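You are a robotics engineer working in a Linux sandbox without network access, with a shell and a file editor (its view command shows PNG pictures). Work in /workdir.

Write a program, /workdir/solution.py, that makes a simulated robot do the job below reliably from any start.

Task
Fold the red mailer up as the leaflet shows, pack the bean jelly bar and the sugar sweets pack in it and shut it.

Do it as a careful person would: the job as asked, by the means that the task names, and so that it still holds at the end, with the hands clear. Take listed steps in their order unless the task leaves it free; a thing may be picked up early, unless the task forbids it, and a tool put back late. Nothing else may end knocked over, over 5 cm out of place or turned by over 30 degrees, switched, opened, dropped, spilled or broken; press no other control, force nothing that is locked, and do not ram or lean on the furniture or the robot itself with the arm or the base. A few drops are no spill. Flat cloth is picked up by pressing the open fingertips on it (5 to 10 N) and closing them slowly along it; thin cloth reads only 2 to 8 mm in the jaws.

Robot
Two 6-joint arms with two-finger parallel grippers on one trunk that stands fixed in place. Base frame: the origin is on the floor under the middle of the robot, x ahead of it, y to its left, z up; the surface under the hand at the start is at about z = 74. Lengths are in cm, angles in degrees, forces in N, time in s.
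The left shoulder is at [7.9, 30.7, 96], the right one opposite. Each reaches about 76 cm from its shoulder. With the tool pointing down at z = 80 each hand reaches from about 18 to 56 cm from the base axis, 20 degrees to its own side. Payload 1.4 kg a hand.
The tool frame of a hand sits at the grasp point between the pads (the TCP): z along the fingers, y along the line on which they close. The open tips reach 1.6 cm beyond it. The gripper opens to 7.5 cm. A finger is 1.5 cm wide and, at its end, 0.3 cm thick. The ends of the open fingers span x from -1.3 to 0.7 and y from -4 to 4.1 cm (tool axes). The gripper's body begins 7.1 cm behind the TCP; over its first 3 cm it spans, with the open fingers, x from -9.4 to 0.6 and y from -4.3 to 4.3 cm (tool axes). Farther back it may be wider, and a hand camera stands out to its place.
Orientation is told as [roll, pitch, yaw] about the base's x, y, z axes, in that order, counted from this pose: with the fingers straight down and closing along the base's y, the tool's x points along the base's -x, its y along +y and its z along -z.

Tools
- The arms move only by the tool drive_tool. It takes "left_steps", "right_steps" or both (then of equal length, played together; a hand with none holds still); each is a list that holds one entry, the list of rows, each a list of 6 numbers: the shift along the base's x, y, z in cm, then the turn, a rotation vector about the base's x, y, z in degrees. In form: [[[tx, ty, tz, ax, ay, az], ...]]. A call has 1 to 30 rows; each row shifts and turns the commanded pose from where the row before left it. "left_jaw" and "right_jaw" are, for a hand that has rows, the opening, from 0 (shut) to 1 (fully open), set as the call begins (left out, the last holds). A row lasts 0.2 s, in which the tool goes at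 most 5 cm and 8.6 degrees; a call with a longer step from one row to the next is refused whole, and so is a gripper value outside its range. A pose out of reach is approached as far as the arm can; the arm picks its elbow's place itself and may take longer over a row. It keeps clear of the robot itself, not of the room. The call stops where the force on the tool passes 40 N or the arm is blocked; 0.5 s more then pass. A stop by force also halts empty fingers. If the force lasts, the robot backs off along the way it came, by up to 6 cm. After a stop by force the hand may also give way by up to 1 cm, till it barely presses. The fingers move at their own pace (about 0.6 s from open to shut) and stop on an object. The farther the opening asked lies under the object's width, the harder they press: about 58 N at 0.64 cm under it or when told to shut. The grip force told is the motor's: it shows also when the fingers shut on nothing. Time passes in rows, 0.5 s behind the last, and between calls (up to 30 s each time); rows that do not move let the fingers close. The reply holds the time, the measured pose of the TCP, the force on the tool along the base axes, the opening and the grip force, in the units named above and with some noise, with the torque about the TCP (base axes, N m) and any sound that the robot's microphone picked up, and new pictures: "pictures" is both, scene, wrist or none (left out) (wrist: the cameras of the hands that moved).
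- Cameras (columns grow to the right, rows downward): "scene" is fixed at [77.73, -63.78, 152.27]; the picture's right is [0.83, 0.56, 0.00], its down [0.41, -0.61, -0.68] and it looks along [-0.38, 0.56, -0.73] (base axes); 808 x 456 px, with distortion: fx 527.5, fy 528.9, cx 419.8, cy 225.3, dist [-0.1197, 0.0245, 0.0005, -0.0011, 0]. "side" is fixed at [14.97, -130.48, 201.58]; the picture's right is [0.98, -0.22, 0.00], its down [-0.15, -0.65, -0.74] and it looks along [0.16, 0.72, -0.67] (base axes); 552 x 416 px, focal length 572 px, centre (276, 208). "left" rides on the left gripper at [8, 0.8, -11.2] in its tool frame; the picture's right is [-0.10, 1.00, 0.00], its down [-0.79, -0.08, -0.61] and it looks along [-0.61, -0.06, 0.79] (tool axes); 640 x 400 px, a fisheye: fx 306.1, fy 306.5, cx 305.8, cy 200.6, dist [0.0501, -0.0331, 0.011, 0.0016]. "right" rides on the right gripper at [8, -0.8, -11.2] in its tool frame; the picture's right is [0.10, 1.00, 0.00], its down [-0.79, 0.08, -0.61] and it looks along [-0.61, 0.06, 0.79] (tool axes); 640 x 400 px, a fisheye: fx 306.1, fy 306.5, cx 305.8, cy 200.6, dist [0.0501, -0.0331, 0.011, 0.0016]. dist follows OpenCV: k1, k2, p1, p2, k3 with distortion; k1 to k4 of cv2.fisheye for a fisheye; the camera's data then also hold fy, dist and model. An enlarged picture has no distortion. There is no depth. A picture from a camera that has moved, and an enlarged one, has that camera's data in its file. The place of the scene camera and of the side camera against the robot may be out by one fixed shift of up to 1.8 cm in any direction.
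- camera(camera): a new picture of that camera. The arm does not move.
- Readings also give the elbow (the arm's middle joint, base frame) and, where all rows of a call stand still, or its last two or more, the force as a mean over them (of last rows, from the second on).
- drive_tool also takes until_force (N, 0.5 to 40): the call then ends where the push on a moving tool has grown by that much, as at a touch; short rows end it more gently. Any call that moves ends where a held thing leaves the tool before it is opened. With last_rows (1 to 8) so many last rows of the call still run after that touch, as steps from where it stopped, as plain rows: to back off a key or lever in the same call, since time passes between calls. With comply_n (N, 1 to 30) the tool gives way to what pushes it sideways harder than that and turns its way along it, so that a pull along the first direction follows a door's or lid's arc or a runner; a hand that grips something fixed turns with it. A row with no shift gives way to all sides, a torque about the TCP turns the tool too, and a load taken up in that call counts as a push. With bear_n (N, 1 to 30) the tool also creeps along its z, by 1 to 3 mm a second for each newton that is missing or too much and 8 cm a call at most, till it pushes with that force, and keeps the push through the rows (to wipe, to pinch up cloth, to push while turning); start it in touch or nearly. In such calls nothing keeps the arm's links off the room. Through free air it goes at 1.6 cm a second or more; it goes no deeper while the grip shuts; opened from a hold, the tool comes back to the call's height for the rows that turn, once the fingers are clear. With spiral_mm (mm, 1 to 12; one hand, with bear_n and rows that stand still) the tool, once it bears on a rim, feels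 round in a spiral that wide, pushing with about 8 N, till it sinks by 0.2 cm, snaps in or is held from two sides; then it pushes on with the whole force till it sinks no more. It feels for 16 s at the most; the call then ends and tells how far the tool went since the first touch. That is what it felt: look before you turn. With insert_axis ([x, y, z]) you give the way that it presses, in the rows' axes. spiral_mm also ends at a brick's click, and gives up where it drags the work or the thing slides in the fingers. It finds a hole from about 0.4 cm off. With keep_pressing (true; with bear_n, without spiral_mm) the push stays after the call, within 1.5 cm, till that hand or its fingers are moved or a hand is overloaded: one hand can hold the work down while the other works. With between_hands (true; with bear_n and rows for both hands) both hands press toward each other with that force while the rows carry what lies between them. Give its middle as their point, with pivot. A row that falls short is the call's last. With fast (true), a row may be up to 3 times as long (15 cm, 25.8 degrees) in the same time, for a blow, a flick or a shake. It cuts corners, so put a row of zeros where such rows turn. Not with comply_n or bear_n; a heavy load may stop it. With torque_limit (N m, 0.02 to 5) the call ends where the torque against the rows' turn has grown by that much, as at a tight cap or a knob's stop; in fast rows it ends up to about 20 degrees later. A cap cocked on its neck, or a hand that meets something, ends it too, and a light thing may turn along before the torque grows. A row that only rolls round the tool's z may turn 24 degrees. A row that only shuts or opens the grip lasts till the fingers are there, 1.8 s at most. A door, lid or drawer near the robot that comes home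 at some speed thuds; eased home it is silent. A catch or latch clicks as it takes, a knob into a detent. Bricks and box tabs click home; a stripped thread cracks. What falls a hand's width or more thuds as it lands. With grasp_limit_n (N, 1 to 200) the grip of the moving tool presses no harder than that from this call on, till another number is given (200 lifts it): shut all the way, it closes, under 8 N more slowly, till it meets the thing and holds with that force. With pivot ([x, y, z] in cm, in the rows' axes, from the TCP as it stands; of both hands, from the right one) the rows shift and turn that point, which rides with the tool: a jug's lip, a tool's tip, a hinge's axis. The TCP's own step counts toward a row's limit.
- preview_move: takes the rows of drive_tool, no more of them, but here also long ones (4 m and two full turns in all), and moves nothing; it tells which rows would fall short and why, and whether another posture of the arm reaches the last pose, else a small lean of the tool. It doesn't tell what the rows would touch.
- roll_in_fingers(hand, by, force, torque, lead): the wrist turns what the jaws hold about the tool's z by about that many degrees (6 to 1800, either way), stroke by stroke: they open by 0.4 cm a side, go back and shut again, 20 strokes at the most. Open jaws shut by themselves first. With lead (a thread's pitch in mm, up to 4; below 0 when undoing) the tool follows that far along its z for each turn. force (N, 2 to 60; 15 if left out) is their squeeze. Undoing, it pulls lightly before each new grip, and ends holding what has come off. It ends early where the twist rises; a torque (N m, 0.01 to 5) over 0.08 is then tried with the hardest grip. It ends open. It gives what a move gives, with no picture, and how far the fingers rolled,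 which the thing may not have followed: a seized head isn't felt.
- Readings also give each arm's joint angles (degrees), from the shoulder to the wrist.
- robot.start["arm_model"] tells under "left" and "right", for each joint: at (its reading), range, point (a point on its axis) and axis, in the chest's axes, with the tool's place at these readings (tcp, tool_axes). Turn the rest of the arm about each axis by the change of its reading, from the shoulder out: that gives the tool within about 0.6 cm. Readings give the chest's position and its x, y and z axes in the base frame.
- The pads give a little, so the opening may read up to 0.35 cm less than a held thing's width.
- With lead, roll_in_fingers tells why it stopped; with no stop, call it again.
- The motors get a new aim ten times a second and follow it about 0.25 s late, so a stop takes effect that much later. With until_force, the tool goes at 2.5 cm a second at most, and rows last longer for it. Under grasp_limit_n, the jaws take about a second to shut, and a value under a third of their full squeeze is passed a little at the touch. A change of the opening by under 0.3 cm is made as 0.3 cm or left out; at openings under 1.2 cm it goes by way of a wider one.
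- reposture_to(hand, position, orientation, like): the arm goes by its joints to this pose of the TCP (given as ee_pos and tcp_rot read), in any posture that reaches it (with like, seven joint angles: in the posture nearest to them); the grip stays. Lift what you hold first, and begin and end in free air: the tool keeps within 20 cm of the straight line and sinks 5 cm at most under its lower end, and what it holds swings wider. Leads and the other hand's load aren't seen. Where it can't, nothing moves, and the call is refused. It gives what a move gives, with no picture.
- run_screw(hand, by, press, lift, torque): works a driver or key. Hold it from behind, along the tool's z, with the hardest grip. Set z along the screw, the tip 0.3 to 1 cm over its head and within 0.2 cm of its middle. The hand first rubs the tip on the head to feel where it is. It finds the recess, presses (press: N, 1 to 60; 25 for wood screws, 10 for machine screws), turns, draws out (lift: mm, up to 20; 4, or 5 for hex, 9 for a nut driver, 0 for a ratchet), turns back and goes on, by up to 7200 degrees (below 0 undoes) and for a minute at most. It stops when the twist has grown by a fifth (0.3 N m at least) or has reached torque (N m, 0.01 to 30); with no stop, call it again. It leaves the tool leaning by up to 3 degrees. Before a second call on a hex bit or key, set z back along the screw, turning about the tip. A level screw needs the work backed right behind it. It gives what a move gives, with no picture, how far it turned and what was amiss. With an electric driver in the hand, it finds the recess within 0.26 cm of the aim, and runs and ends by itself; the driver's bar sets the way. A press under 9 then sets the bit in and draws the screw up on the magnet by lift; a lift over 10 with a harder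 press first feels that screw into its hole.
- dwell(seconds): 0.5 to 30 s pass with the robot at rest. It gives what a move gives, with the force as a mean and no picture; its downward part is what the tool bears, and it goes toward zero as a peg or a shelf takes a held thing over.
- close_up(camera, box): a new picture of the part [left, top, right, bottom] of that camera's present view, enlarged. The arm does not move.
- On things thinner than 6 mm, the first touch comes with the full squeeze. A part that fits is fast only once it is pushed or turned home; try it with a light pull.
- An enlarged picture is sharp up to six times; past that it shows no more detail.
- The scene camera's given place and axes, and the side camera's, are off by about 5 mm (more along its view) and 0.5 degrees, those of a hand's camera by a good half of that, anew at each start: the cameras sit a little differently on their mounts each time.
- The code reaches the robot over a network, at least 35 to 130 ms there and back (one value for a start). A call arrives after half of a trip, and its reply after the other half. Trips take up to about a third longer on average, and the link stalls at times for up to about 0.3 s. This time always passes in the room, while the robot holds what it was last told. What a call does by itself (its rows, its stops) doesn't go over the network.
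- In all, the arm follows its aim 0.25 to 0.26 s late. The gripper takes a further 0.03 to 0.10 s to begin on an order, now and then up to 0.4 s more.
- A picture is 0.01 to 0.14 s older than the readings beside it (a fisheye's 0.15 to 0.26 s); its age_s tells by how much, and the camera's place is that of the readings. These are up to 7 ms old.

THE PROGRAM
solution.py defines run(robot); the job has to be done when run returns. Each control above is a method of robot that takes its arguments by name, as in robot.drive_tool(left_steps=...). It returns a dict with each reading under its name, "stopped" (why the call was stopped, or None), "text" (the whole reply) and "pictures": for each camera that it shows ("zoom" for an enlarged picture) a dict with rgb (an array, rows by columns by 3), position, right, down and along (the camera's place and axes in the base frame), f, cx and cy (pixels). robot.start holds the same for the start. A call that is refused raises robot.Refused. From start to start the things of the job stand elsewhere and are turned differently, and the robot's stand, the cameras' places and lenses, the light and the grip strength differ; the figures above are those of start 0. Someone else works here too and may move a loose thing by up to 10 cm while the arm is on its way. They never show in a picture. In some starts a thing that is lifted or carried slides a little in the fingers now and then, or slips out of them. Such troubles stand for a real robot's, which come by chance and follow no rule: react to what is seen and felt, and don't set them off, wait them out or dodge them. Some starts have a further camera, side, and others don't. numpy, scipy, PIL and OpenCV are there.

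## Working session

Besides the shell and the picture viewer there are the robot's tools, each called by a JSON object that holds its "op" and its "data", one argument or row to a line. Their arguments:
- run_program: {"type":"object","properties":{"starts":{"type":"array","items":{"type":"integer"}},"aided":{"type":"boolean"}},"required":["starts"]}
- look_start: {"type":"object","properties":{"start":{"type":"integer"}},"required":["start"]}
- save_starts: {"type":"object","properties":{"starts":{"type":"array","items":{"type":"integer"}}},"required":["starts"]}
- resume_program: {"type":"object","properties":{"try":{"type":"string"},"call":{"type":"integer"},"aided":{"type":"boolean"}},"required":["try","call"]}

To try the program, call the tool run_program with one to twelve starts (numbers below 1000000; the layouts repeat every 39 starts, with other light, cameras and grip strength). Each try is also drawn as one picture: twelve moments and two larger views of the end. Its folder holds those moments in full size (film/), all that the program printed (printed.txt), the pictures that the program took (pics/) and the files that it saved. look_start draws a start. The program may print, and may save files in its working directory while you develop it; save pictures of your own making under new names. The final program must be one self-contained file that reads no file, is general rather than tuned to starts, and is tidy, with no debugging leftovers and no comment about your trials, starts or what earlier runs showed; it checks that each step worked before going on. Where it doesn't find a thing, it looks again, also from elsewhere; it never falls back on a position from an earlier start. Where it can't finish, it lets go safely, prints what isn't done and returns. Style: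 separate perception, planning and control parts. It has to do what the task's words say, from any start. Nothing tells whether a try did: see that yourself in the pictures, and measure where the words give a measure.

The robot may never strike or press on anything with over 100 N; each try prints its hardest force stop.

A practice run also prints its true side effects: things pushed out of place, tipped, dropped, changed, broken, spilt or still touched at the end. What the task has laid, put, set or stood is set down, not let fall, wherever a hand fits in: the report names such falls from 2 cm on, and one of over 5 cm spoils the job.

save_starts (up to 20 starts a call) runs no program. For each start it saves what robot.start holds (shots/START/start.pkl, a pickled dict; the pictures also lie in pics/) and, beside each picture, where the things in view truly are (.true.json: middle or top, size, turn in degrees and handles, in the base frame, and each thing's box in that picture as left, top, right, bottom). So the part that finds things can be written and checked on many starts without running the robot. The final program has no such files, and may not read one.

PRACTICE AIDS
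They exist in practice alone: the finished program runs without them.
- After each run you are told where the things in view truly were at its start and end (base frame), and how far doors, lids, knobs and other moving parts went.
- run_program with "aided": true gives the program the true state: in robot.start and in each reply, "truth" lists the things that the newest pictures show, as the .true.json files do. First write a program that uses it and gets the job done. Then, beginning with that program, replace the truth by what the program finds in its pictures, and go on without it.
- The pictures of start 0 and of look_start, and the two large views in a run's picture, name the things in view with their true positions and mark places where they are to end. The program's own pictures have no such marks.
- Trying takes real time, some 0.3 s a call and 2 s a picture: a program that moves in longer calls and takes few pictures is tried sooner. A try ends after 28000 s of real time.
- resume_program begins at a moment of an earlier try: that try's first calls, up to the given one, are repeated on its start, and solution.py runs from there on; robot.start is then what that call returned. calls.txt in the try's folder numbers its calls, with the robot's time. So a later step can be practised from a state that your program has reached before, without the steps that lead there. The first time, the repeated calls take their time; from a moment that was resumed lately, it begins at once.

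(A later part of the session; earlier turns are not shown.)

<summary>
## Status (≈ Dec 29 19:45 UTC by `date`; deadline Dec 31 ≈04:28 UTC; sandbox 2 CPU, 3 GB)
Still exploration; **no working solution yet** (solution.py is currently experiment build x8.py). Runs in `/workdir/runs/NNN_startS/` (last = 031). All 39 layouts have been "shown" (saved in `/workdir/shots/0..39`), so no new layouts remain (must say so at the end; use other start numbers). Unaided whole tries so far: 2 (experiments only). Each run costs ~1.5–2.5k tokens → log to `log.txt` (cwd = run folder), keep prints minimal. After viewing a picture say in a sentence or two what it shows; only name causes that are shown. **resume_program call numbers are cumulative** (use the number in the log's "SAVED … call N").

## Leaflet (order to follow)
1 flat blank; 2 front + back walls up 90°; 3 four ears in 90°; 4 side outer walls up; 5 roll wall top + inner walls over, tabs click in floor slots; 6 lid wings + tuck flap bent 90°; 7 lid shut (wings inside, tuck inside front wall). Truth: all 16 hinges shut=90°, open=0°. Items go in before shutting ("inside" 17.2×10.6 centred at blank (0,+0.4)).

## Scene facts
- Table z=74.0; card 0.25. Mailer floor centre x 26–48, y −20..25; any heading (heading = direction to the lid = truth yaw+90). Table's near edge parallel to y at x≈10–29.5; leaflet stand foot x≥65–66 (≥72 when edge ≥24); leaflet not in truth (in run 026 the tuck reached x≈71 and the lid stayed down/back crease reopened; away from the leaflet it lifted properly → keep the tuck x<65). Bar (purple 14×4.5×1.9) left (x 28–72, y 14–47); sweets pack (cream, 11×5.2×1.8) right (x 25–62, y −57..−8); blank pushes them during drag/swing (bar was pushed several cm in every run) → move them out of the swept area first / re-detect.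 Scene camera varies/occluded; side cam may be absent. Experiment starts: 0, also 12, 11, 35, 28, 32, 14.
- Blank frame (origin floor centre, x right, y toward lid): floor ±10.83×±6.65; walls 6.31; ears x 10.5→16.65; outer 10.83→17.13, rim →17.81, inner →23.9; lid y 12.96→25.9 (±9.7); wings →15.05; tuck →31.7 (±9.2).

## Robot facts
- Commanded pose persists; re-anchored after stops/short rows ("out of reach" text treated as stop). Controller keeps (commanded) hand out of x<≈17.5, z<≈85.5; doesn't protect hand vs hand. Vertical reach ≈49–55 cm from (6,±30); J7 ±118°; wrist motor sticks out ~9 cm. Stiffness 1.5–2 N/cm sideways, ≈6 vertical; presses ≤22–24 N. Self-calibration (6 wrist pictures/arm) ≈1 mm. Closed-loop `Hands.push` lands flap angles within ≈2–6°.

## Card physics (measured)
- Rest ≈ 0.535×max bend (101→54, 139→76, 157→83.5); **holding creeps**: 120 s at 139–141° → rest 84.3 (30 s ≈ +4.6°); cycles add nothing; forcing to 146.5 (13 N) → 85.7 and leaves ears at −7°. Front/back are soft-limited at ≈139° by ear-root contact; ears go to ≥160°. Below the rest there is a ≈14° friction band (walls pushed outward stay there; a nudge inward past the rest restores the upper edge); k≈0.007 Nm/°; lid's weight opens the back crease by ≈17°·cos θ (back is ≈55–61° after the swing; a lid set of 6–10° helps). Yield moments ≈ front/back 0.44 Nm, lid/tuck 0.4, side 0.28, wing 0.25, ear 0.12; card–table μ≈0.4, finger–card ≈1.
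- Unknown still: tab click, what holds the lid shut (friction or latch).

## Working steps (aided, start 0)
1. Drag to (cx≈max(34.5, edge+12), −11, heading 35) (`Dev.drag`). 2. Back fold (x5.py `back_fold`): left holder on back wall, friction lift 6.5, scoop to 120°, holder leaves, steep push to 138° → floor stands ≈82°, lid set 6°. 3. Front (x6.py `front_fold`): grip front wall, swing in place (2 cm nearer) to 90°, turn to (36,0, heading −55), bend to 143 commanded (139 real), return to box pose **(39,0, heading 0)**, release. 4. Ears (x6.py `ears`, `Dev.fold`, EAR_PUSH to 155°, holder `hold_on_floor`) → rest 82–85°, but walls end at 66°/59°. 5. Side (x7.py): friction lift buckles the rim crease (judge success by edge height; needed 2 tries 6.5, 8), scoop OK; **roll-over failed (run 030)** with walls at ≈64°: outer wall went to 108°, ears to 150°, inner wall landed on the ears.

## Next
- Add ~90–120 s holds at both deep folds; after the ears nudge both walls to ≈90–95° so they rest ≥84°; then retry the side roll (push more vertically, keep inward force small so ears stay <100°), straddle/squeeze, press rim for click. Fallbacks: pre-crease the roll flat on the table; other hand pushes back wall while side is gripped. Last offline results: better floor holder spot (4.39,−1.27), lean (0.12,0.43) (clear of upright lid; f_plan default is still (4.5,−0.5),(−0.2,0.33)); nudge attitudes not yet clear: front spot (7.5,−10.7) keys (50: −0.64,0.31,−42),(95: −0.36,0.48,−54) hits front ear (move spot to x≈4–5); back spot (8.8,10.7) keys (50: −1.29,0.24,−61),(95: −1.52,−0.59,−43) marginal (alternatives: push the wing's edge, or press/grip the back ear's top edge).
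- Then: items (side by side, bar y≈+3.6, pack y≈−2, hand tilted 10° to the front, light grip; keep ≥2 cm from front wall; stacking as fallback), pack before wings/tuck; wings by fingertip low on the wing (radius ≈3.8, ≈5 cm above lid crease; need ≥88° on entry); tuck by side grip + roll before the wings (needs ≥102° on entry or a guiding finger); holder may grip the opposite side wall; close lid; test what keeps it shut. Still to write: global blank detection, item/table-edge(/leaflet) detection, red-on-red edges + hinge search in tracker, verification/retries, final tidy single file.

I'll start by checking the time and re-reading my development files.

```bash
cd /workdir; ls; ls dev; wc -l dev/*.py; ls runs | tail -5
```

```text
__pycache__
dev
pics
runs
shots
solution.py
start0
tmp
a_base.py
b_kin.py
c_model.py
cam.py
chk.py
d_shape.py
e1.py
e10.py
e2.py
e3.py
e4.py
e5.py
e6.py
e7.py
e8.py
e9.py
e_track.py
f_plan.py
g_hands.py
lib.py
mk.sh
mont.py
t_dev.py
t_flat.py
t_motion.py
x1.py
x2.py
x2b.py
x3.py
x4.py
x5.py
x6.py
x7.py
x8.py
   151 dev/a_base.py
    81 dev/b_kin.py
    67 dev/c_model.py
    22 dev/cam.py
    36 dev/chk.py
   100 dev/d_shape.py
    19 dev/e1.py
    31 dev/e10.py
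    22 dev/e2.py
    32 dev/e3.py
    28 dev/e4.py
    26 dev/e5.py
    14 dev/e6.py
    30 dev/e7.py
    32 dev/e8.py
    28 dev/e9.py
   232 dev/e_track.py
   238 dev/f_plan.py
   142 dev/g_hands.py
    22 dev/lib.py
    12 dev/mont.py
   142 dev/t_dev.py
    59 dev/t_flat.py
   110 dev/t_motion.py
    64 dev/x1.py
    36 dev/x2.py
    36 dev/x2b.py
    14 dev/x3.py
    20 dev/x4.py
    47 dev/x5.py
    20 dev/x6.py
    32 dev/x7.py
    20 dev/x8.py
  1965 total
027_start0
028_start0
029_start0
030_start0
031_start0
```

```bash
cd /workdir/dev; cat a_base.py b_kin.py c_model.py
```

```text
import numpy as np
import cv2
from scipy.spatial.transform import Rotation

# ----------------------------------------------------------------------------
# Geometry helpers
# ----------------------------------------------------------------------------
EX, EY, EZ = np.eye(3)
TOOL_DOWN = np.diag([-1.0, 1.0, -1.0])
SIDES = ("left", "right")


def vec(*values):
    return np.array(values, float)


def unit(v):
    v = np.asarray(v, float)
    return v / max(np.linalg.norm(v), 1e-12)


def cosd(a):
    return np.cos(np.radians(a))


def sind(a):
    return np.sin(np.radians(a))


def wrap(a):
    return (a + 180.0) % 360.0 - 180.0


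def heading(v):
    return float(np.degrees(np.arctan2(v[1], v[0])))


def rotvec(v):
    """Rotation matrix of a rotation vector in degrees."""
    return cv2.Rodrigues(np.radians(np.asarray(v, float)))[0]


def turn_of(R):
    """Rotation vector in degrees of a rotation matrix."""
    return Rotation.from_matrix(R).as_rotvec(degrees=True)


def frame(R=None, p=None):
    T = np.eye(4)
    if R is not None:
        T[:3, :3] = R
    if p is not None:
        T[:3, 3] = p
    return T


def inverse(T):
    return frame(T[:3, :3].T, -T[:3, :3].T @ T[:3, 3])


def apply(T, points):
    return np.asarray(points, float) @ T[:3, :3].T + T[:3, 3]


def turn_about(point, turn):
    """Rigid motion that turns about an axis through a point."""
    R = rotvec(turn)
    return frame(R, point - R @ point)


def flat_pose(x, y, z, yaw):
    return frame(rotvec(EZ * yaw), (x, y, z))


def tool_axes(along, across):
    """Tool orientation with the fingers along one direction and x as near as can be to another."""
    z = unit(along)
    x = unit(across - z * np.dot(across, z))
    return np.column_stack([x, np.cross(z, x), z])


def blend(A, B, s):
    """The pose a share s of the way from A to B."""
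    R = rotvec(turn_of(B[:3, :3] @ A[:3, :3].T) * s) @ A[:3, :3]
    return frame(R, A[:3, 3] + (B[:3, 3] - A[:3, 3]) * s)


def read_pose(reply, side):
    R = Rotation.from_euler("xyz", reply[side + "_tcp_rot"], degrees=True).as_matrix()
    return frame(R @ TOOL_DOWN, reply[side + "_ee_pos"])


# ----------------------------------------------------------------------------
# Cameras
# ----------------------------------------------------------------------------
class Picture:
    """A picture with its lens and its pose (columns: right, down, along)."""

    def __init__(self, data):
        self.rgb = np.ascontiguousarray(data["rgb"])
        self.height, self.width = self.rgb.shape[:2]
        R = np.column_stack([data["right"], data["down"], data["along"]])
        u, _, vt = np.linalg.svd(R)
        self.pose = frame(u @ vt, data["position"])
        self.focal = vec(data["f"], data.get("fy", data["f"]))
        self.centre = vec(data["cx"], data["cy"])
        self.model = data.get("model")
        self.dist = np.asarray(data.get("dist", np.zeros(5)), float)

    def pixels(self, local):
        """Pixels of points given in the camera's own axes."""
        x, y, z = local[..., 0], local[..., 1], local[..., 2]
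        k = self.dist
        if self.model == "fisheye":
            r = np.hypot(x, y) + 1e-9
            t = np.minimum(np.arctan2(r, z), 1.6)
            t2 = t * t
            s = t * (1 + t2 * (k[0] + t2 * (k[1] + t2 * (k[2] + t2 * k[3])))) / r
            a, b = x * s, y * s
        else:
            z = np.maximum(z, 1e-3)
            a, b = x / z, y / z
            r2 = np.minimum(a * a + b * b, 1.5)
            s = 1 + r2 * (k[0] + r2 * (k[1] + r2 * k[4]))
            a, b = (a * s + 2 * k[2] * a * b + k[3] * (r2 + 2 * a * a),
                    b * s + k[2] * (r2 + 2 * b * b) + 2 * k[3] * a * b)
        return np.stack([a, b], -1) * self.focal + self.centre

    def project(self, points, pose=None):
        return self.pixels(apply(inverse(self.pose if pose is None else pose), points))

    def rays(self, pixels):
        """Unit rays of pixels, in the camera's own axes."""
        q = (np.asarray(pixels, float).reshape(-1, 2) - self.centre) / self.focal
        k = self.dist
        if self.model == "fisheye":
            r = np.linalg.norm(q, axis=1) + 1e-9
            t = r.copy()
            for _ in range(8):
                t2 = t * t
                t = r / (1 + t2 * (k[0] + t2 * (k[1] + t2 * (k[2] + t2 * k[3]))))
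            return np.column_stack([q * (np.sin(t) / r)[:, None], np.cos(t)])
        flat = cv2.undistortPoints(q.reshape(-1, 1, 2), np.eye(3), k).reshape(-1, 2)
        d = np.column_stack([flat, np.ones(len(flat))])
        return d / np.linalg.norm(d, axis=1)[:, None]

    def on_level(self, pixels, z):
        """Where the rays of pixels meet the level plane at height z."""
        d = self.rays(pixels) @ self.pose[:3, :3].T
        eye = self.pose[:3, 3]
        return eye + d * ((z - eye[2]) / np.minimum(d[:, 2], -1e-3))[:, None]


# ----------------------------------------------------------------------------
# The arms: kinematics and shape
# ----------------------------------------------------------------------------
MIRROR = {"left": 1.0, "right": -1.0}
ARM_ROOT = {"left": vec(6.0, 30.0, 96.0), "right": vec(6.0, -30.0, 96.0)}
SHOULDER_OUT, UPPER_ARM, FOREARM, FOREARM_BEND = 2.0, 26.4, 25.22, 13.76
WRIST_LINK, HAND_LENGTH, HAND_CRANK = 7.4, 16.63, 4.4
JOINT_RANGE = np.array([[-148, 173], [-88, 118], [2, 175], [-88, 88], [2, 178], [-118, 118]], float)


def read_joints(reply, side):
    return np.delete(np.array(reply[side + "_joint angles"], float), 2)


def forward(side, q):
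    """Tool pose and the points shoulder, elbow, end of forearm and wrist for six joint angles."""
    s = MIRROR[side]
    out = vec(cosd(q[0]), -s * sind(q[0]), 0.0)
    across = np.cross(EZ, out)

    def leaning(angle):
        return sind(angle) * out + cosd(angle) * EZ

    shoulder = ARM_ROOT[side] + SHOULDER_OUT * out
    elbow = shoulder + UPPER_ARM * leaning(q[1])
    knuckle = elbow + FOREARM * leaning(q[1] + q[2] - FOREARM_BEND)
    pitch = q[1] + q[2] + q[3]
    wrist = knuckle + WRIST_LINK * leaning(pitch)
    z = cosd(q[4] - 90) * leaning(pitch) + s * sind(q[4] - 90) * across
    x = rotvec(-s * q[5] * z) @ leaning(pitch + 90)
    tool = frame(np.column_stack([x, np.cross(z, x), z]), wrist + HAND_LENGTH * z + HAND_CRANK * x)
    return tool, np.array([shoulder, elbow, knuckle, wrist])


def backward(side, tool):
    """Joint angles for a tool pose, and how many degrees they stay inside their ranges (below 0: out of reach)."""
    s = MIRROR[side]
    x, z = tool[:3, 0], tool[:3, 2]
    w = tool[:3, 3] - HAND_LENGTH * z - HAND_CRANK * x - ARM_ROOT[side]
    azimuth = np.arctan2(w[1], w[0])
    out = vec(np.cos(azimuth), np.sin(azimuth), 0.0)
    across = vec(-out[1], out[0], 0.0)
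    pitch = np.arctan2(z @ out, z[2]) % (2 * np.pi)
    swing = np.degrees(np.arcsin(np.clip(s * (z @ across), -1, 1)))
    r = np.hypot(w[0], w[1]) - SHOULDER_OUT - WRIST_LINK * np.sin(pitch)
    h = w[2] - WRIST_LINK * np.cos(pitch)
    span = np.hypot(r, h)
    c = (span ** 2 - UPPER_ARM ** 2 - FOREARM ** 2) / (2 * UPPER_ARM * FOREARM)
    bend = np.arccos(np.clip(c, -1, 1))
    lean = np.arctan2(r, h) - np.arctan2(FOREARM * np.sin(bend), UPPER_ARM + FOREARM * np.cos(bend))
    back = np.cos(pitch) * out - np.sin(pitch) * EZ
    roll = np.degrees(np.arctan2(-s * (x @ np.cross(z, back)), x @ back))
    q2, q3 = np.degrees(lean), np.degrees(bend) + FOREARM_BEND
    q = vec(-s * np.degrees(azimuth), q2, q3, np.degrees(pitch) - q2 - q3, 90 + swing, roll)
    slack = min(np.min(q - JOINT_RANGE[:, 0]), np.min(JOINT_RANGE[:, 1] - q),
                5.0 * (UPPER_ARM + FOREARM - 0.3 - span))
    return q, float(slack)


def jacobian(side, q):
    """Shift (cm) and turn (radians) of the tool for each radian of each joint."""
    tool = forward(side, q)[0]
    columns = []
    for step in np.eye(6) * 0.01:
        moved = forward(side, q + step)[0]
        spin = moved[:3, :3] @ tool[:3, :3].T
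        columns.append(np.r_[moved[:3, 3] - tool[:3, 3], spin[2, 1], spin[0, 2], spin[1, 0]])
    return np.array(columns).T / np.radians(0.01)


JOINT_STIFFNESS = vec(80.0, 80.0, 80.0, 10.0, 10.0, 10.0)
TIP = vec(0.0, 0.0, 1.6)


def joint_lead(side, q, force, point=TIP, moment=(0.0, 0.0, 0.0)):
    """Degrees by which the aim of the soft joints must lead for a point of the tool to give a force and a moment."""
    arm = forward(side, q)[0][:3, :3] @ point
    torque = jacobian(side, q).T @ np.r_[force, np.cross(arm, force) + moment] / 100.0
    return np.degrees(torque / JOINT_STIFFNESS)


# ----------------------------------------------------------------------------
# The mailer. Its frame: origin under the middle of the floor panel, x to its
# right, y to its back (the lid), z up. Outlines are those of the flat blank.
# ----------------------------------------------------------------------------
CARD = 0.25
HALF_WIDTH, HALF_DEPTH, WALL = 10.83, 6.65, 6.31
EAR_X, RIM_X, INNER_X, INNER_END = 10.5, 17.13, 17.81, 23.9
LID_Y, TUCK_Y, TUCK_END, WING_X = 12.96, 25.9, 31.7, 9.7


class Panel:
    def __init__(self, name, parent, point, axis, outline):
        self.name, self.parent = name, parent
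        self.point = vec(point[0], point[1], CARD / 2)
        self.axis = vec(axis[0], axis[1], 0.0)
        outline = np.array(outline, float)
        following = np.roll(outline, -1, 0)
        if np.sum(outline[:, 0] * following[:, 1] - outline[:, 1] * following[:, 0]) < 0:
            outline = outline[::-1]
        self.outline = outline


def build_panels():
    def both(half):
        return half + [(-x, y) for x, y in half[::-1]]

    front = [(EAR_X, -HALF_DEPTH), (EAR_X, -LID_Y), (1.05, -LID_Y), (0.95, -12.4), (0.5, -11.98)]
    tuck = [(9.2, TUCK_Y), (9.2, 29.8), (9.0, 30.55), (8.5, 31.15), (7.85, 31.55), (7.1, TUCK_END)]
    panels = [
        Panel("floor", None, (0, 0), (1, 0), both([(HALF_WIDTH, -HALF_DEPTH), (HALF_WIDTH, HALF_DEPTH)])),
        Panel("front", "floor", (0, -HALF_DEPTH), (-1, 0), both(front)),
        Panel("back", "floor", (0, HALF_DEPTH), (1, 0), both([(EAR_X, HALF_DEPTH), (EAR_X, LID_Y)])),
        Panel("lid", "back", (0, LID_Y), (1, 0), both([(WING_X, LID_Y), (WING_X, TUCK_Y)])),
        Panel("tuck", "lid", (0, TUCK_Y), (1, 0), both(tuck)),
    ]
    ear = [(EAR_X, 6.95), (16.3, 6.95), (16.65, 7.4), (16.65, 11.15), (14.2, 12.5), (EAR_X, 12.75)]
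    wing = [(WING_X, 13.15), (11.3, 13.8), (12.45, 14.75), (13.45, 15.95), (14.6, 17.85), (15.05, 18.9),
            (15.05, 23.45), (WING_X, 25.35)]

    def strip(x0, y0, x1, y1):
        return [(x0, -y0), (x1, -y1), (x1, y1), (x0, y0)]

    for s, tag in ((1, "R"), (-1, "L")):
        for name, parent, hinge, outline in (
                ("front_ear", "front", EAR_X, [(x, -y) for x, y in ear]),
                ("back_ear", "back", EAR_X, ear),
                ("outer", "floor", HALF_WIDTH, strip(HALF_WIDTH, 6.75, RIM_X, 6.75)),
                ("rim", "outer" + tag, RIM_X, strip(RIM_X, 6.35, INNER_X, 6.33)),
                ("inner", "rim" + tag, INNER_X, strip(INNER_X, 6.33, INNER_END, 6.05)),
                ("wing", "lid", WING_X, wing)):
            panels.append(Panel(name + tag, parent, (s * hinge, 0), (0, -s), [(s * x, y) for x, y in outline]))
    return {panel.name: panel for panel in panels}


PANELS = build_panels()
HINGES = [name for name in PANELS if name != "floor"]


def panel_frames(pose, angles):
    """For each panel, the motion that takes its points of the flat blank to where they are now."""
    frames = {"floor": pose}
    for name in HINGES:
        panel = PANELS[name]
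        frames[name] = frames[panel.parent] @ turn_about(panel.point, panel.axis * angles.get(name, 0.0))
    return frames
```

```bash
cd /workdir/dev; cat d_shape.py e_track.py
```

```text
# ----------------------------------------------------------------------------
# Shapes for keeping clear: the arms as balls (x, y, z, radius), the card as flat panels
# ----------------------------------------------------------------------------
FINGER_BALLS = np.array([
    [0.0, 0.15, 1.1, 0.55], [-0.1, 0.25, 0.0, 0.65], [-1.3, 0.25, -0.2, 0.6], [-0.1, 0.45, -1.5, 0.7],
    [-1.4, 0.45, -1.6, 0.7], [-2.7, 0.45, -1.7, 0.7], [-0.3, 0.7, -3.2, 0.9], [-2.2, 0.7, -3.3, 0.9],
    [-4.0, 0.7, -3.4, 0.9], [-0.6, 1.1, -5.2, 1.2], [-3.0, 1.1, -5.2, 1.2], [-5.5, 1.1, -5.2, 1.2],
    [-8.2, 1.1, -6.2, 1.2]])
BODY_BALLS = np.array(
    [[x, y, -8.0, 1.5] for x in (-0.8, -3.2, -5.6, -8.0) for y in (-2.9, 0.0, 2.9)]
    + [[-4.4, 0.0, z, 3.1] for z in (-11.0, -14.0, -17.0, -19.0)]
    + [[x, 0.0, -12.0, 1.4] for x in (0.0, 2.0, 4.0, 6.0)] + [[8.6, 0.0, -12.0, 2.4]])
FINGERS = slice(0, 2 * len(FINGER_BALLS))
HAND = slice(0, 2 * len(FINGER_BALLS) + len(BODY_BALLS))
BEAM = vec(-12.0, -42.0, 83.0), vec(12.5, 42.0, 89.5)
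FOOTING = vec(-12.0, -45.0, 60.0), vec(16.0, 45.0, 84.0)
MAST = np.array([[0.0, 0.0, z, 3.5] for z in range(90, 135, 3)])


def robot_balls(side, tool, gap):
    """The balls of a hand and its arm: fingers, gripper, wrist, forearm, upper arm."""
    fingers = np.vstack([(FINGER_BALLS + [0, gap / 2, 0, 0]) * [1, s, 1, 1] for s in (1, -1)])
    hand = np.vstack([fingers, BODY_BALLS])
    hand[:, :3] = apply(tool, hand[:, :3])
    shoulder, elbow, knuckle, wrist = forward(side, backward(side, tool)[0])[1]
    motor = unit(np.cross(np.cross(EZ, wrist - ARM_ROOT[side]), knuckle - wrist))
    arm = [[*(wrist + motor * d), 3.4] for d in (3.0, 6.0)] + [[*(knuckle + motor * 4.0), 4.0]]
    for a, b, count, radius in ((wrist, knuckle, 2, 3.6), (knuckle, elbow, 7, 4.2), (elbow, shoulder, 6, 4.8)):
        arm += [[*(a + (b - a) * k / count), radius] for k in range(count)]
    return np.vstack([hand, arm])


def ball_gap(a, b):
    d = np.linalg.norm(a[:, None, :3] - b[None, :, :3], axis=2)
    return float(np.min(d - a[:, None, 3] - b[None, :, 3]))


def box_gap(balls, low, high):
    outside = np.maximum(np.maximum(low - balls[:, :3], balls[:, :3] - high), 0.0)
    return float(np.min(np.linalg.norm(outside, axis=1) - balls[:, 3]))


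def trunk_gap(balls):
    """Room between a hand with its wrist and the robot's own beam and mast."""
    near = balls[:HAND.stop + 6]
    return min(box_gap(near, *BEAM), box_gap(near, *FOOTING), ball_gap(near, MAST))


def panel_borders(outline):
    """Half planes (nx, ny, offset) that bound a panel."""
    hull = cv2.convexHull(outline.astype(np.float32)).reshape(-1, 2).astype(float)
    along = np.roll(hull, -1, 0) - hull
    normals = np.column_stack([along[:, 1], -along[:, 0]]) / np.linalg.norm(along, axis=1)[:, None]
    normals *= np.sign(np.sum(normals * (hull - hull.mean(0)), axis=1))[:, None]
    return np.column_stack([normals, np.sum(normals * hull, axis=1)])


BORDERS = {name: panel_borders(panel.outline) for name, panel in PANELS.items()}


def beyond_panel(name, flat):
    """How far points of the blank's plane lie outside a panel (below 0: inside)."""
    border = BORDERS[name]
    return np.max(flat[..., :2] @ border[:, :2].T - border[:, 2], axis=-1)


def card_gap(balls, frames, names):
    least = np.inf
    for name in names:
        local = apply(inverse(frames[name]), balls[:, :3])
        d = np.hypot(np.maximum(beyond_panel(name, local), 0.0), local[:, 2] - CARD / 2)
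        least = min(least, float(np.min(d - balls[:, 3])) - CARD / 2)
    return least


def cast_on_card(eye, rays, frames):
    """For each ray the number of the first panel that it meets (-1: none) and the distance."""
    first, reach = np.full(len(rays), -1), np.full(len(rays), np.inf)
    for k, name in enumerate(PANELS):
        back = inverse(frames[name])
        origin, local = apply(back, eye), rays @ back[:3, :3].T
        t = (CARD / 2 - origin[2]) / np.where(np.abs(local[:, 2]) < 1e-6, 1e-6, local[:, 2])
        hit = (t > 0) & (t < reach) & (beyond_panel(name, origin + local * t[:, None]) < 0)
        first[hit], reach[hit] = k, t[hit]
    return first, reach


def hidden_by_robot(eye, rays, reach, balls, margin):
    """Which rays pass through an arm, the mast or the beam before they have gone their reach."""
    balls = np.vstack([balls, MAST])
    towards = balls[:, :3] - eye
    t = rays @ towards.T
    miss = np.sum(towards ** 2, axis=1) - t ** 2
    hidden = np.any((miss < (balls[:, 3] + margin) ** 2) & (t > 0) & (t < reach[:, None] + balls[:, 3]), axis=1)
    steps = np.where(np.abs(rays) < 1e-9, 1e-9, rays)
    a, b = (BEAM[0] - margin - eye) / steps, (BEAM[1] + margin - eye) / steps
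    enter, leave = np.minimum(a, b).max(1), np.maximum(a, b).min(1)
    return hidden | ((enter < leave) & (enter > 0) & (enter < reach))


# ----------------------------------------------------------------------------
# Perception: one estimate holds the errors of the arms and cameras and the
# state of the mailer, and is fitted to the card's edges in the pictures
# ----------------------------------------------------------------------------
ARM_DOUBT = np.r_[[4.0] * 6, [1.5] * 3, [0.6] * 2, [0.3] * 3, [0.25] * 3]
FIXED_DOUBT = np.r_[[0.5] * 3, [1.0] * 3]
TUNE_AT = {"left": slice(0, 17), "right": slice(17, 34), "scene": slice(34, 40), "side": slice(40, 46)}
TUNES = 46
STATES = TUNES + 6 + len(HINGES)
HINGE_AT = {name: TUNES + 6 + k for k, name in enumerate(HINGES)}
SHAKE = np.r_[[0.2] * 3, [0.1] * 3]
NAMES = list(PANELS)


def lineage(name):
    return [] if name == "floor" else lineage(PANELS[name].parent) + [name]


def edge_marks(spacing=0.6):
    """Points along the cut edges and creases: panel number, place, outward normal."""
    marks = []
    for k, panel in enumerate(PANELS.values()):
        for a, b in zip(panel.outline, np.roll(panel.outline, -1, 0)):
            count = max(1, int(round(np.linalg.norm(b - a) / spacing)))
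            t = unit(b - a)
            marks += [[k, *(a + (b - a) * (i + 0.5) / count), t[1], -t[0]] for i in range(count)]
    marks = np.array(marks)
    level = np.zeros((len(marks), 1))
    return marks[:, 0].astype(int), np.hstack([marks[:, 1:3], level + CARD / 2]), np.hstack([marks[:, 3:], level])


MARK_PANEL, MARK_POINT, MARK_NORMAL = edge_marks()
CARRIED_BY = np.array([[hinge in lineage(name) for hinge in HINGES] for name in NAMES])


def sample(image, pixels):
    """Values of an image at a two-dimensional array of pixels."""
    pixels = pixels.astype(np.float32)
    return cv2.remap(image, pixels[..., 0], pixels[..., 1], cv2.INTER_LINEAR, borderMode=cv2.BORDER_REPLICATE)


class View(Picture):
    """A picture with the readings of its moment and the measures that edges are found in."""

    def __init__(self, camera, data, reply):
        super().__init__(data)
        self.camera = camera
        self.joints = {side: read_joints(reply, side) for side in SIDES}
        self.gaps = {side: reply[side + "_finger_gap"] for side in SIDES}
        if camera in SIDES:
            self.mount = inverse(read_pose(reply, camera)) @ self.pose
        smooth = cv2.GaussianBlur(self.rgb.astype(np.float32), (0, 0), 0.7)
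        red, green = smooth[..., 0], smooth[..., 1]
        self.redness = (red - green) / (red + green + 12.0)
        self.shade = np.log(smooth + 8.0)


class Estimate:
    def __init__(self):
        self.tune = np.zeros(TUNES)
        self.pose = np.eye(4)
        self.angles = dict.fromkeys(HINGES, 0.0)
        self.cov = np.diag(np.r_[ARM_DOUBT, ARM_DOUBT, FIXED_DOUBT, FIXED_DOUBT, np.full(STATES - TUNES, 0.01)] ** 2)

    # -- the arms and cameras as they truly stand
    def footing(self, side, tune):
        t = tune[TUNE_AT[side]]
        return frame(None, t[6:9]) @ turn_about(vec(35.0, 0.0, 74.0), vec(t[9], t[10], 0.0))

    def tool(self, side, joints, tune=None):
        tune = self.tune if tune is None else tune
        return self.footing(side, tune) @ forward(side, joints + tune[TUNE_AT[side]][:6])[0]

    def joints_for(self, side, tool):
        """The joint readings at which the tool truly has this pose, and their slack."""
        q, slack = backward(side, inverse(self.footing(side, self.tune)) @ tool)
        q = q - self.tune[TUNE_AT[side]][:6]
        return q, min(slack, backward(side, forward(side, q)[0])[1], q[2] - FOREARM_BEND - 10.0)

    def eye(self, view, tune=None):
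        tune = self.tune if tune is None else tune
        t = tune[TUNE_AT[view.camera]][-6:]
        given = view.mount if view.camera in SIDES else view.pose
        pose = frame(rotvec(t[:3]) @ given[:3, :3], given[:3, 3] + t[3:])
        return self.tool(view.camera, view.joints[view.camera], tune) @ pose if view.camera in SIDES else pose

    def screening_balls(self, view):
        balls = []
        for side in SIDES:
            own = robot_balls(side, self.tool(side, view.joints[side]), view.gaps[side])
            balls.append(own[:HAND.stop - 5] if side == view.camera else own)
        return np.vstack(balls)

    # -- the mailer
    def frames(self, **changes):
        return panel_frames(self.pose, {**self.angles, **changes})

    def loosen(self, shift=0.0, yaw=0.0, lift=0.0, **hinges):
        """Admit that the mailer may have moved by so much since it was last seen."""
        extra = np.zeros(STATES)
        extra[TUNES:TUNES + 6] = shift, shift, lift, 4.0 * lift, 4.0 * lift, yaw
        for name, doubt in hinges.items():
            extra[HINGE_AT[name]] = doubt
        self.cov = self.cov + np.diag(extra ** 2)

    def moved(self, step):
        """Pose and hinge angles after a step of the state."""
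        pose = frame(rotvec(step[TUNES + 3:TUNES + 6]) @ self.pose[:3, :3], self.pose[:3, 3] + step[TUNES:TUNES + 3])
        return pose, {name: angle + step[HINGE_AT[name]] for name, angle in self.angles.items()}

    def eye_twists(self, view, tune):
        """Turn (radians) and shift of a camera for a unit of each of its errors."""
        eye = self.eye(view, tune)
        twists = np.zeros((6, TUNES))
        for k in range(TUNES)[TUNE_AT[view.camera]]:
            D = (self.eye(view, tune + 0.01 * np.eye(TUNES)[k]) @ inverse(eye) - np.eye(4)) / 0.01
            twists[:, k] = D[2, 1], D[0, 2], D[1, 0], *D[:3, 3]
        return twists

    def fit(self, views, rounds=9):
        """Fit the state to the card's edges in some views; returns for each (edges expected, edges matched)."""
        size = STATES + 6 * len(views)
        prior = np.zeros((size, size))
        prior[:STATES, :STATES] = np.linalg.inv(self.cov)
        prior[STATES:, STATES:] = np.diag(np.tile(SHAKE, len(views)) ** -2.0)
        spread = np.linalg.inv(prior)
        twists = [self.eye_twists(view, self.tune) for view in views]
        screens = [self.screening_balls(view) for view in views]
        x = np.zeros(size)
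        for turn in range(rounds):
            pose, angles = self.moved(x)
            frames = panel_frames(pose, angles)
            rows, offsets, widths, owners = [], [], [], []
            for k, view in enumerate(views):
                own = slice(STATES + 6 * k, STATES + 6 * k + 6)
                eye = self.eye(view, self.tune + x[:TUNES])
                eye = frame(rotvec(x[own][:3]) @ eye[:3, :3], eye[:3, 3] + x[own][3:])
                edges = Edges(view, eye, frames, screens[k])
                J = np.zeros((len(edges.points), size))
                J[:, :TUNES] = -edges.wrench @ twists[k]
                J[:, TUNES:STATES] = edges.mailer_slopes(frames)
                J[:, own] = -edges.slopes_about(eye[:3, 3])
                doubt = np.sqrt(np.sum((J @ spread) * J, axis=1))
                width = np.clip(2.5 * doubt, 3.0, 60.0) * 0.62 ** turn + 2.5
                rows.append(J), widths.append(width), offsets.append(edges.search(width))
                owners.append(np.full(len(J), k))
            J, offset, width, owner = (np.concatenate(part) for part in (rows, offsets, widths, owners))
            found = np.isfinite(offset)
            offset = np.nan_to_num(offset)
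            step = np.zeros(size)
            for _ in range(6):
                weight = found / (1 + ((offset - J @ step) / (0.3 * width)) ** 2) ** 2 / (0.4 * width) ** 2
                information = prior + J.T @ (J * weight[:, None])
                step = np.linalg.solve(information, J.T @ (weight * offset) - prior @ x)
            x += step
        matched = found & (np.abs(offset - J @ step) < 1.3)
        self.pose, self.angles = self.moved(x)
        self.tune = self.tune + x[:TUNES]
        self.cov = np.linalg.inv(information)[:STATES, :STATES]
        return [(int(np.sum(owner == k)), int(np.sum(matched & (owner == k)))) for k in range(len(views))]


class Edges:
    """The card's edges that a camera should see, for one state of the mailer."""

    def __init__(self, view, eye, frames, screens):
        self.view = view
        stack = np.array([frames[name] for name in NAMES])[MARK_PANEL]
        middle = np.einsum("nij,nj->ni", stack[:, :3, :3], MARK_POINT) + stack[:, :3, 3]
        outward = np.einsum("nij,nj->ni", stack[:, :3, :3], MARK_NORMAL)
        face, origin = stack[:, :3, 2], eye[:3, 3]
        reach = np.linalg.norm(middle - origin, axis=1)
        rays = (middle - origin) / reach[:, None]
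        across = np.cross(rays, np.cross(outward, face))
        across /= np.linalg.norm(across, axis=1)[:, None] + 1e-9
        across *= np.sign(np.sum(across * outward, axis=1))[:, None]
        points = middle + face * (CARD / 2 * np.sign(np.sum(across * face, axis=1)))[:, None]
        pixels = view.project(points, eye)
        keep = ((pixels > 5).all(1) & (pixels < [view.width - 6, view.height - 6]).all(1)
                & (rays @ eye[:3, 2] > 0.3))
        keep[keep] = ~hidden_by_robot(origin, rays[keep], reach[keep], screens, 0.3)
        index = np.flatnonzero(keep)
        probe = np.maximum(4.0 * reach[index] / view.focal[0], 0.45)[:, None] * across[index]
        inner = middle[index] - 0.1 * outward[index] - origin
        outer = points[index] + probe - origin
        both = np.vstack([inner, outer])
        first, depth = cast_on_card(origin, both / np.linalg.norm(both, axis=1)[:, None], frames)
        seen = first[:len(index)] == MARK_PANEL[index]
        index = index[seen & (first[len(index):] < 0)]
        self.panel, self.points, self.pixels = MARK_PANEL[index], points[index], pixels[index]
        slope = np.stack([view.project(self.points + 0.01 * axis, eye) - self.pixels for axis in np.eye(3)], 2) / 0.01
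        along = np.einsum("nij,nj->ni", slope, np.cross(outward, face)[index])
        normal = np.column_stack([along[:, 1], -along[:, 0]]) / (np.linalg.norm(along, axis=1)[:, None] + 1e-9)
        self.normal = normal * np.sign(np.einsum("ni,nij,nj->n", normal, slope, across[index]))[:, None]
        push = np.einsum("ni,nij->nj", self.normal, slope)
        self.wrench = np.hstack([np.cross(self.points, push), push])

    def slopes_about(self, centre):
        """Pixels that each edge moves for a degree about each axis through a point, and for a cm along it."""
        push = self.wrench[:, 3:]
        return np.hstack([np.radians(np.cross(self.points - centre, push)), push])

    def mailer_slopes(self, frames):
        whole = self.slopes_about(frames["floor"][:3, 3])
        columns = [whole[:, 3:], whole[:, :3]]
        for k, name in enumerate(HINGES):
            axis, point = frames[name][:3, :3] @ PANELS[name].axis, apply(frames[name], PANELS[name].point)
            turn = np.radians(self.wrench @ np.r_[axis, np.cross(point, axis)])
            columns.append((turn * CARRIED_BY[self.panel, k])[:, None])
        return np.hstack(columns)

    def search(self, width):
        """How far along its normal each edge lies in the picture (nan: not found)."""
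        if not len(width):
            return np.zeros(0)
        half = np.ceil(width.max()) + 3.0
        s = np.arange(-half, half + 0.1, 0.5)
        lines = self.pixels[:, None] + s[None, :, None] * self.normal[:, None]
        red, shade = sample(self.view.redness, lines), sample(self.view.shade, lines)
        inside, outside = red[:, :-12], red[:, 12:]
        brighter = shade[:, 12:, 1] - shade[:, :-12, 1]
        likely = (inside > 0.25) & (inside - outside > 0.17) & (brighter > 0.1)
        steep = shade[:, 7:-5, 1] - shade[:, 5:-7, 1] + red[:, 5:-7] - red[:, 7:-5]
        s = s[6:-6]
        score = steep * likely * np.exp(-0.5 * (s / width[:, None]) ** 2) * (np.abs(s) <= width[:, None])
        best = np.clip(score.argmax(1), 1, len(s) - 2)
        rows = np.arange(len(best))
        a, b, c = (steep[rows, best + k] for k in (-1, 0, 1))
        fine = np.clip(0.25 * (a - c) / np.minimum(a - 2 * b + c, -1e-6), -0.25, 0.25)
        return np.where(score.max(1) > 0.03, s[best] + fine, np.nan)
```

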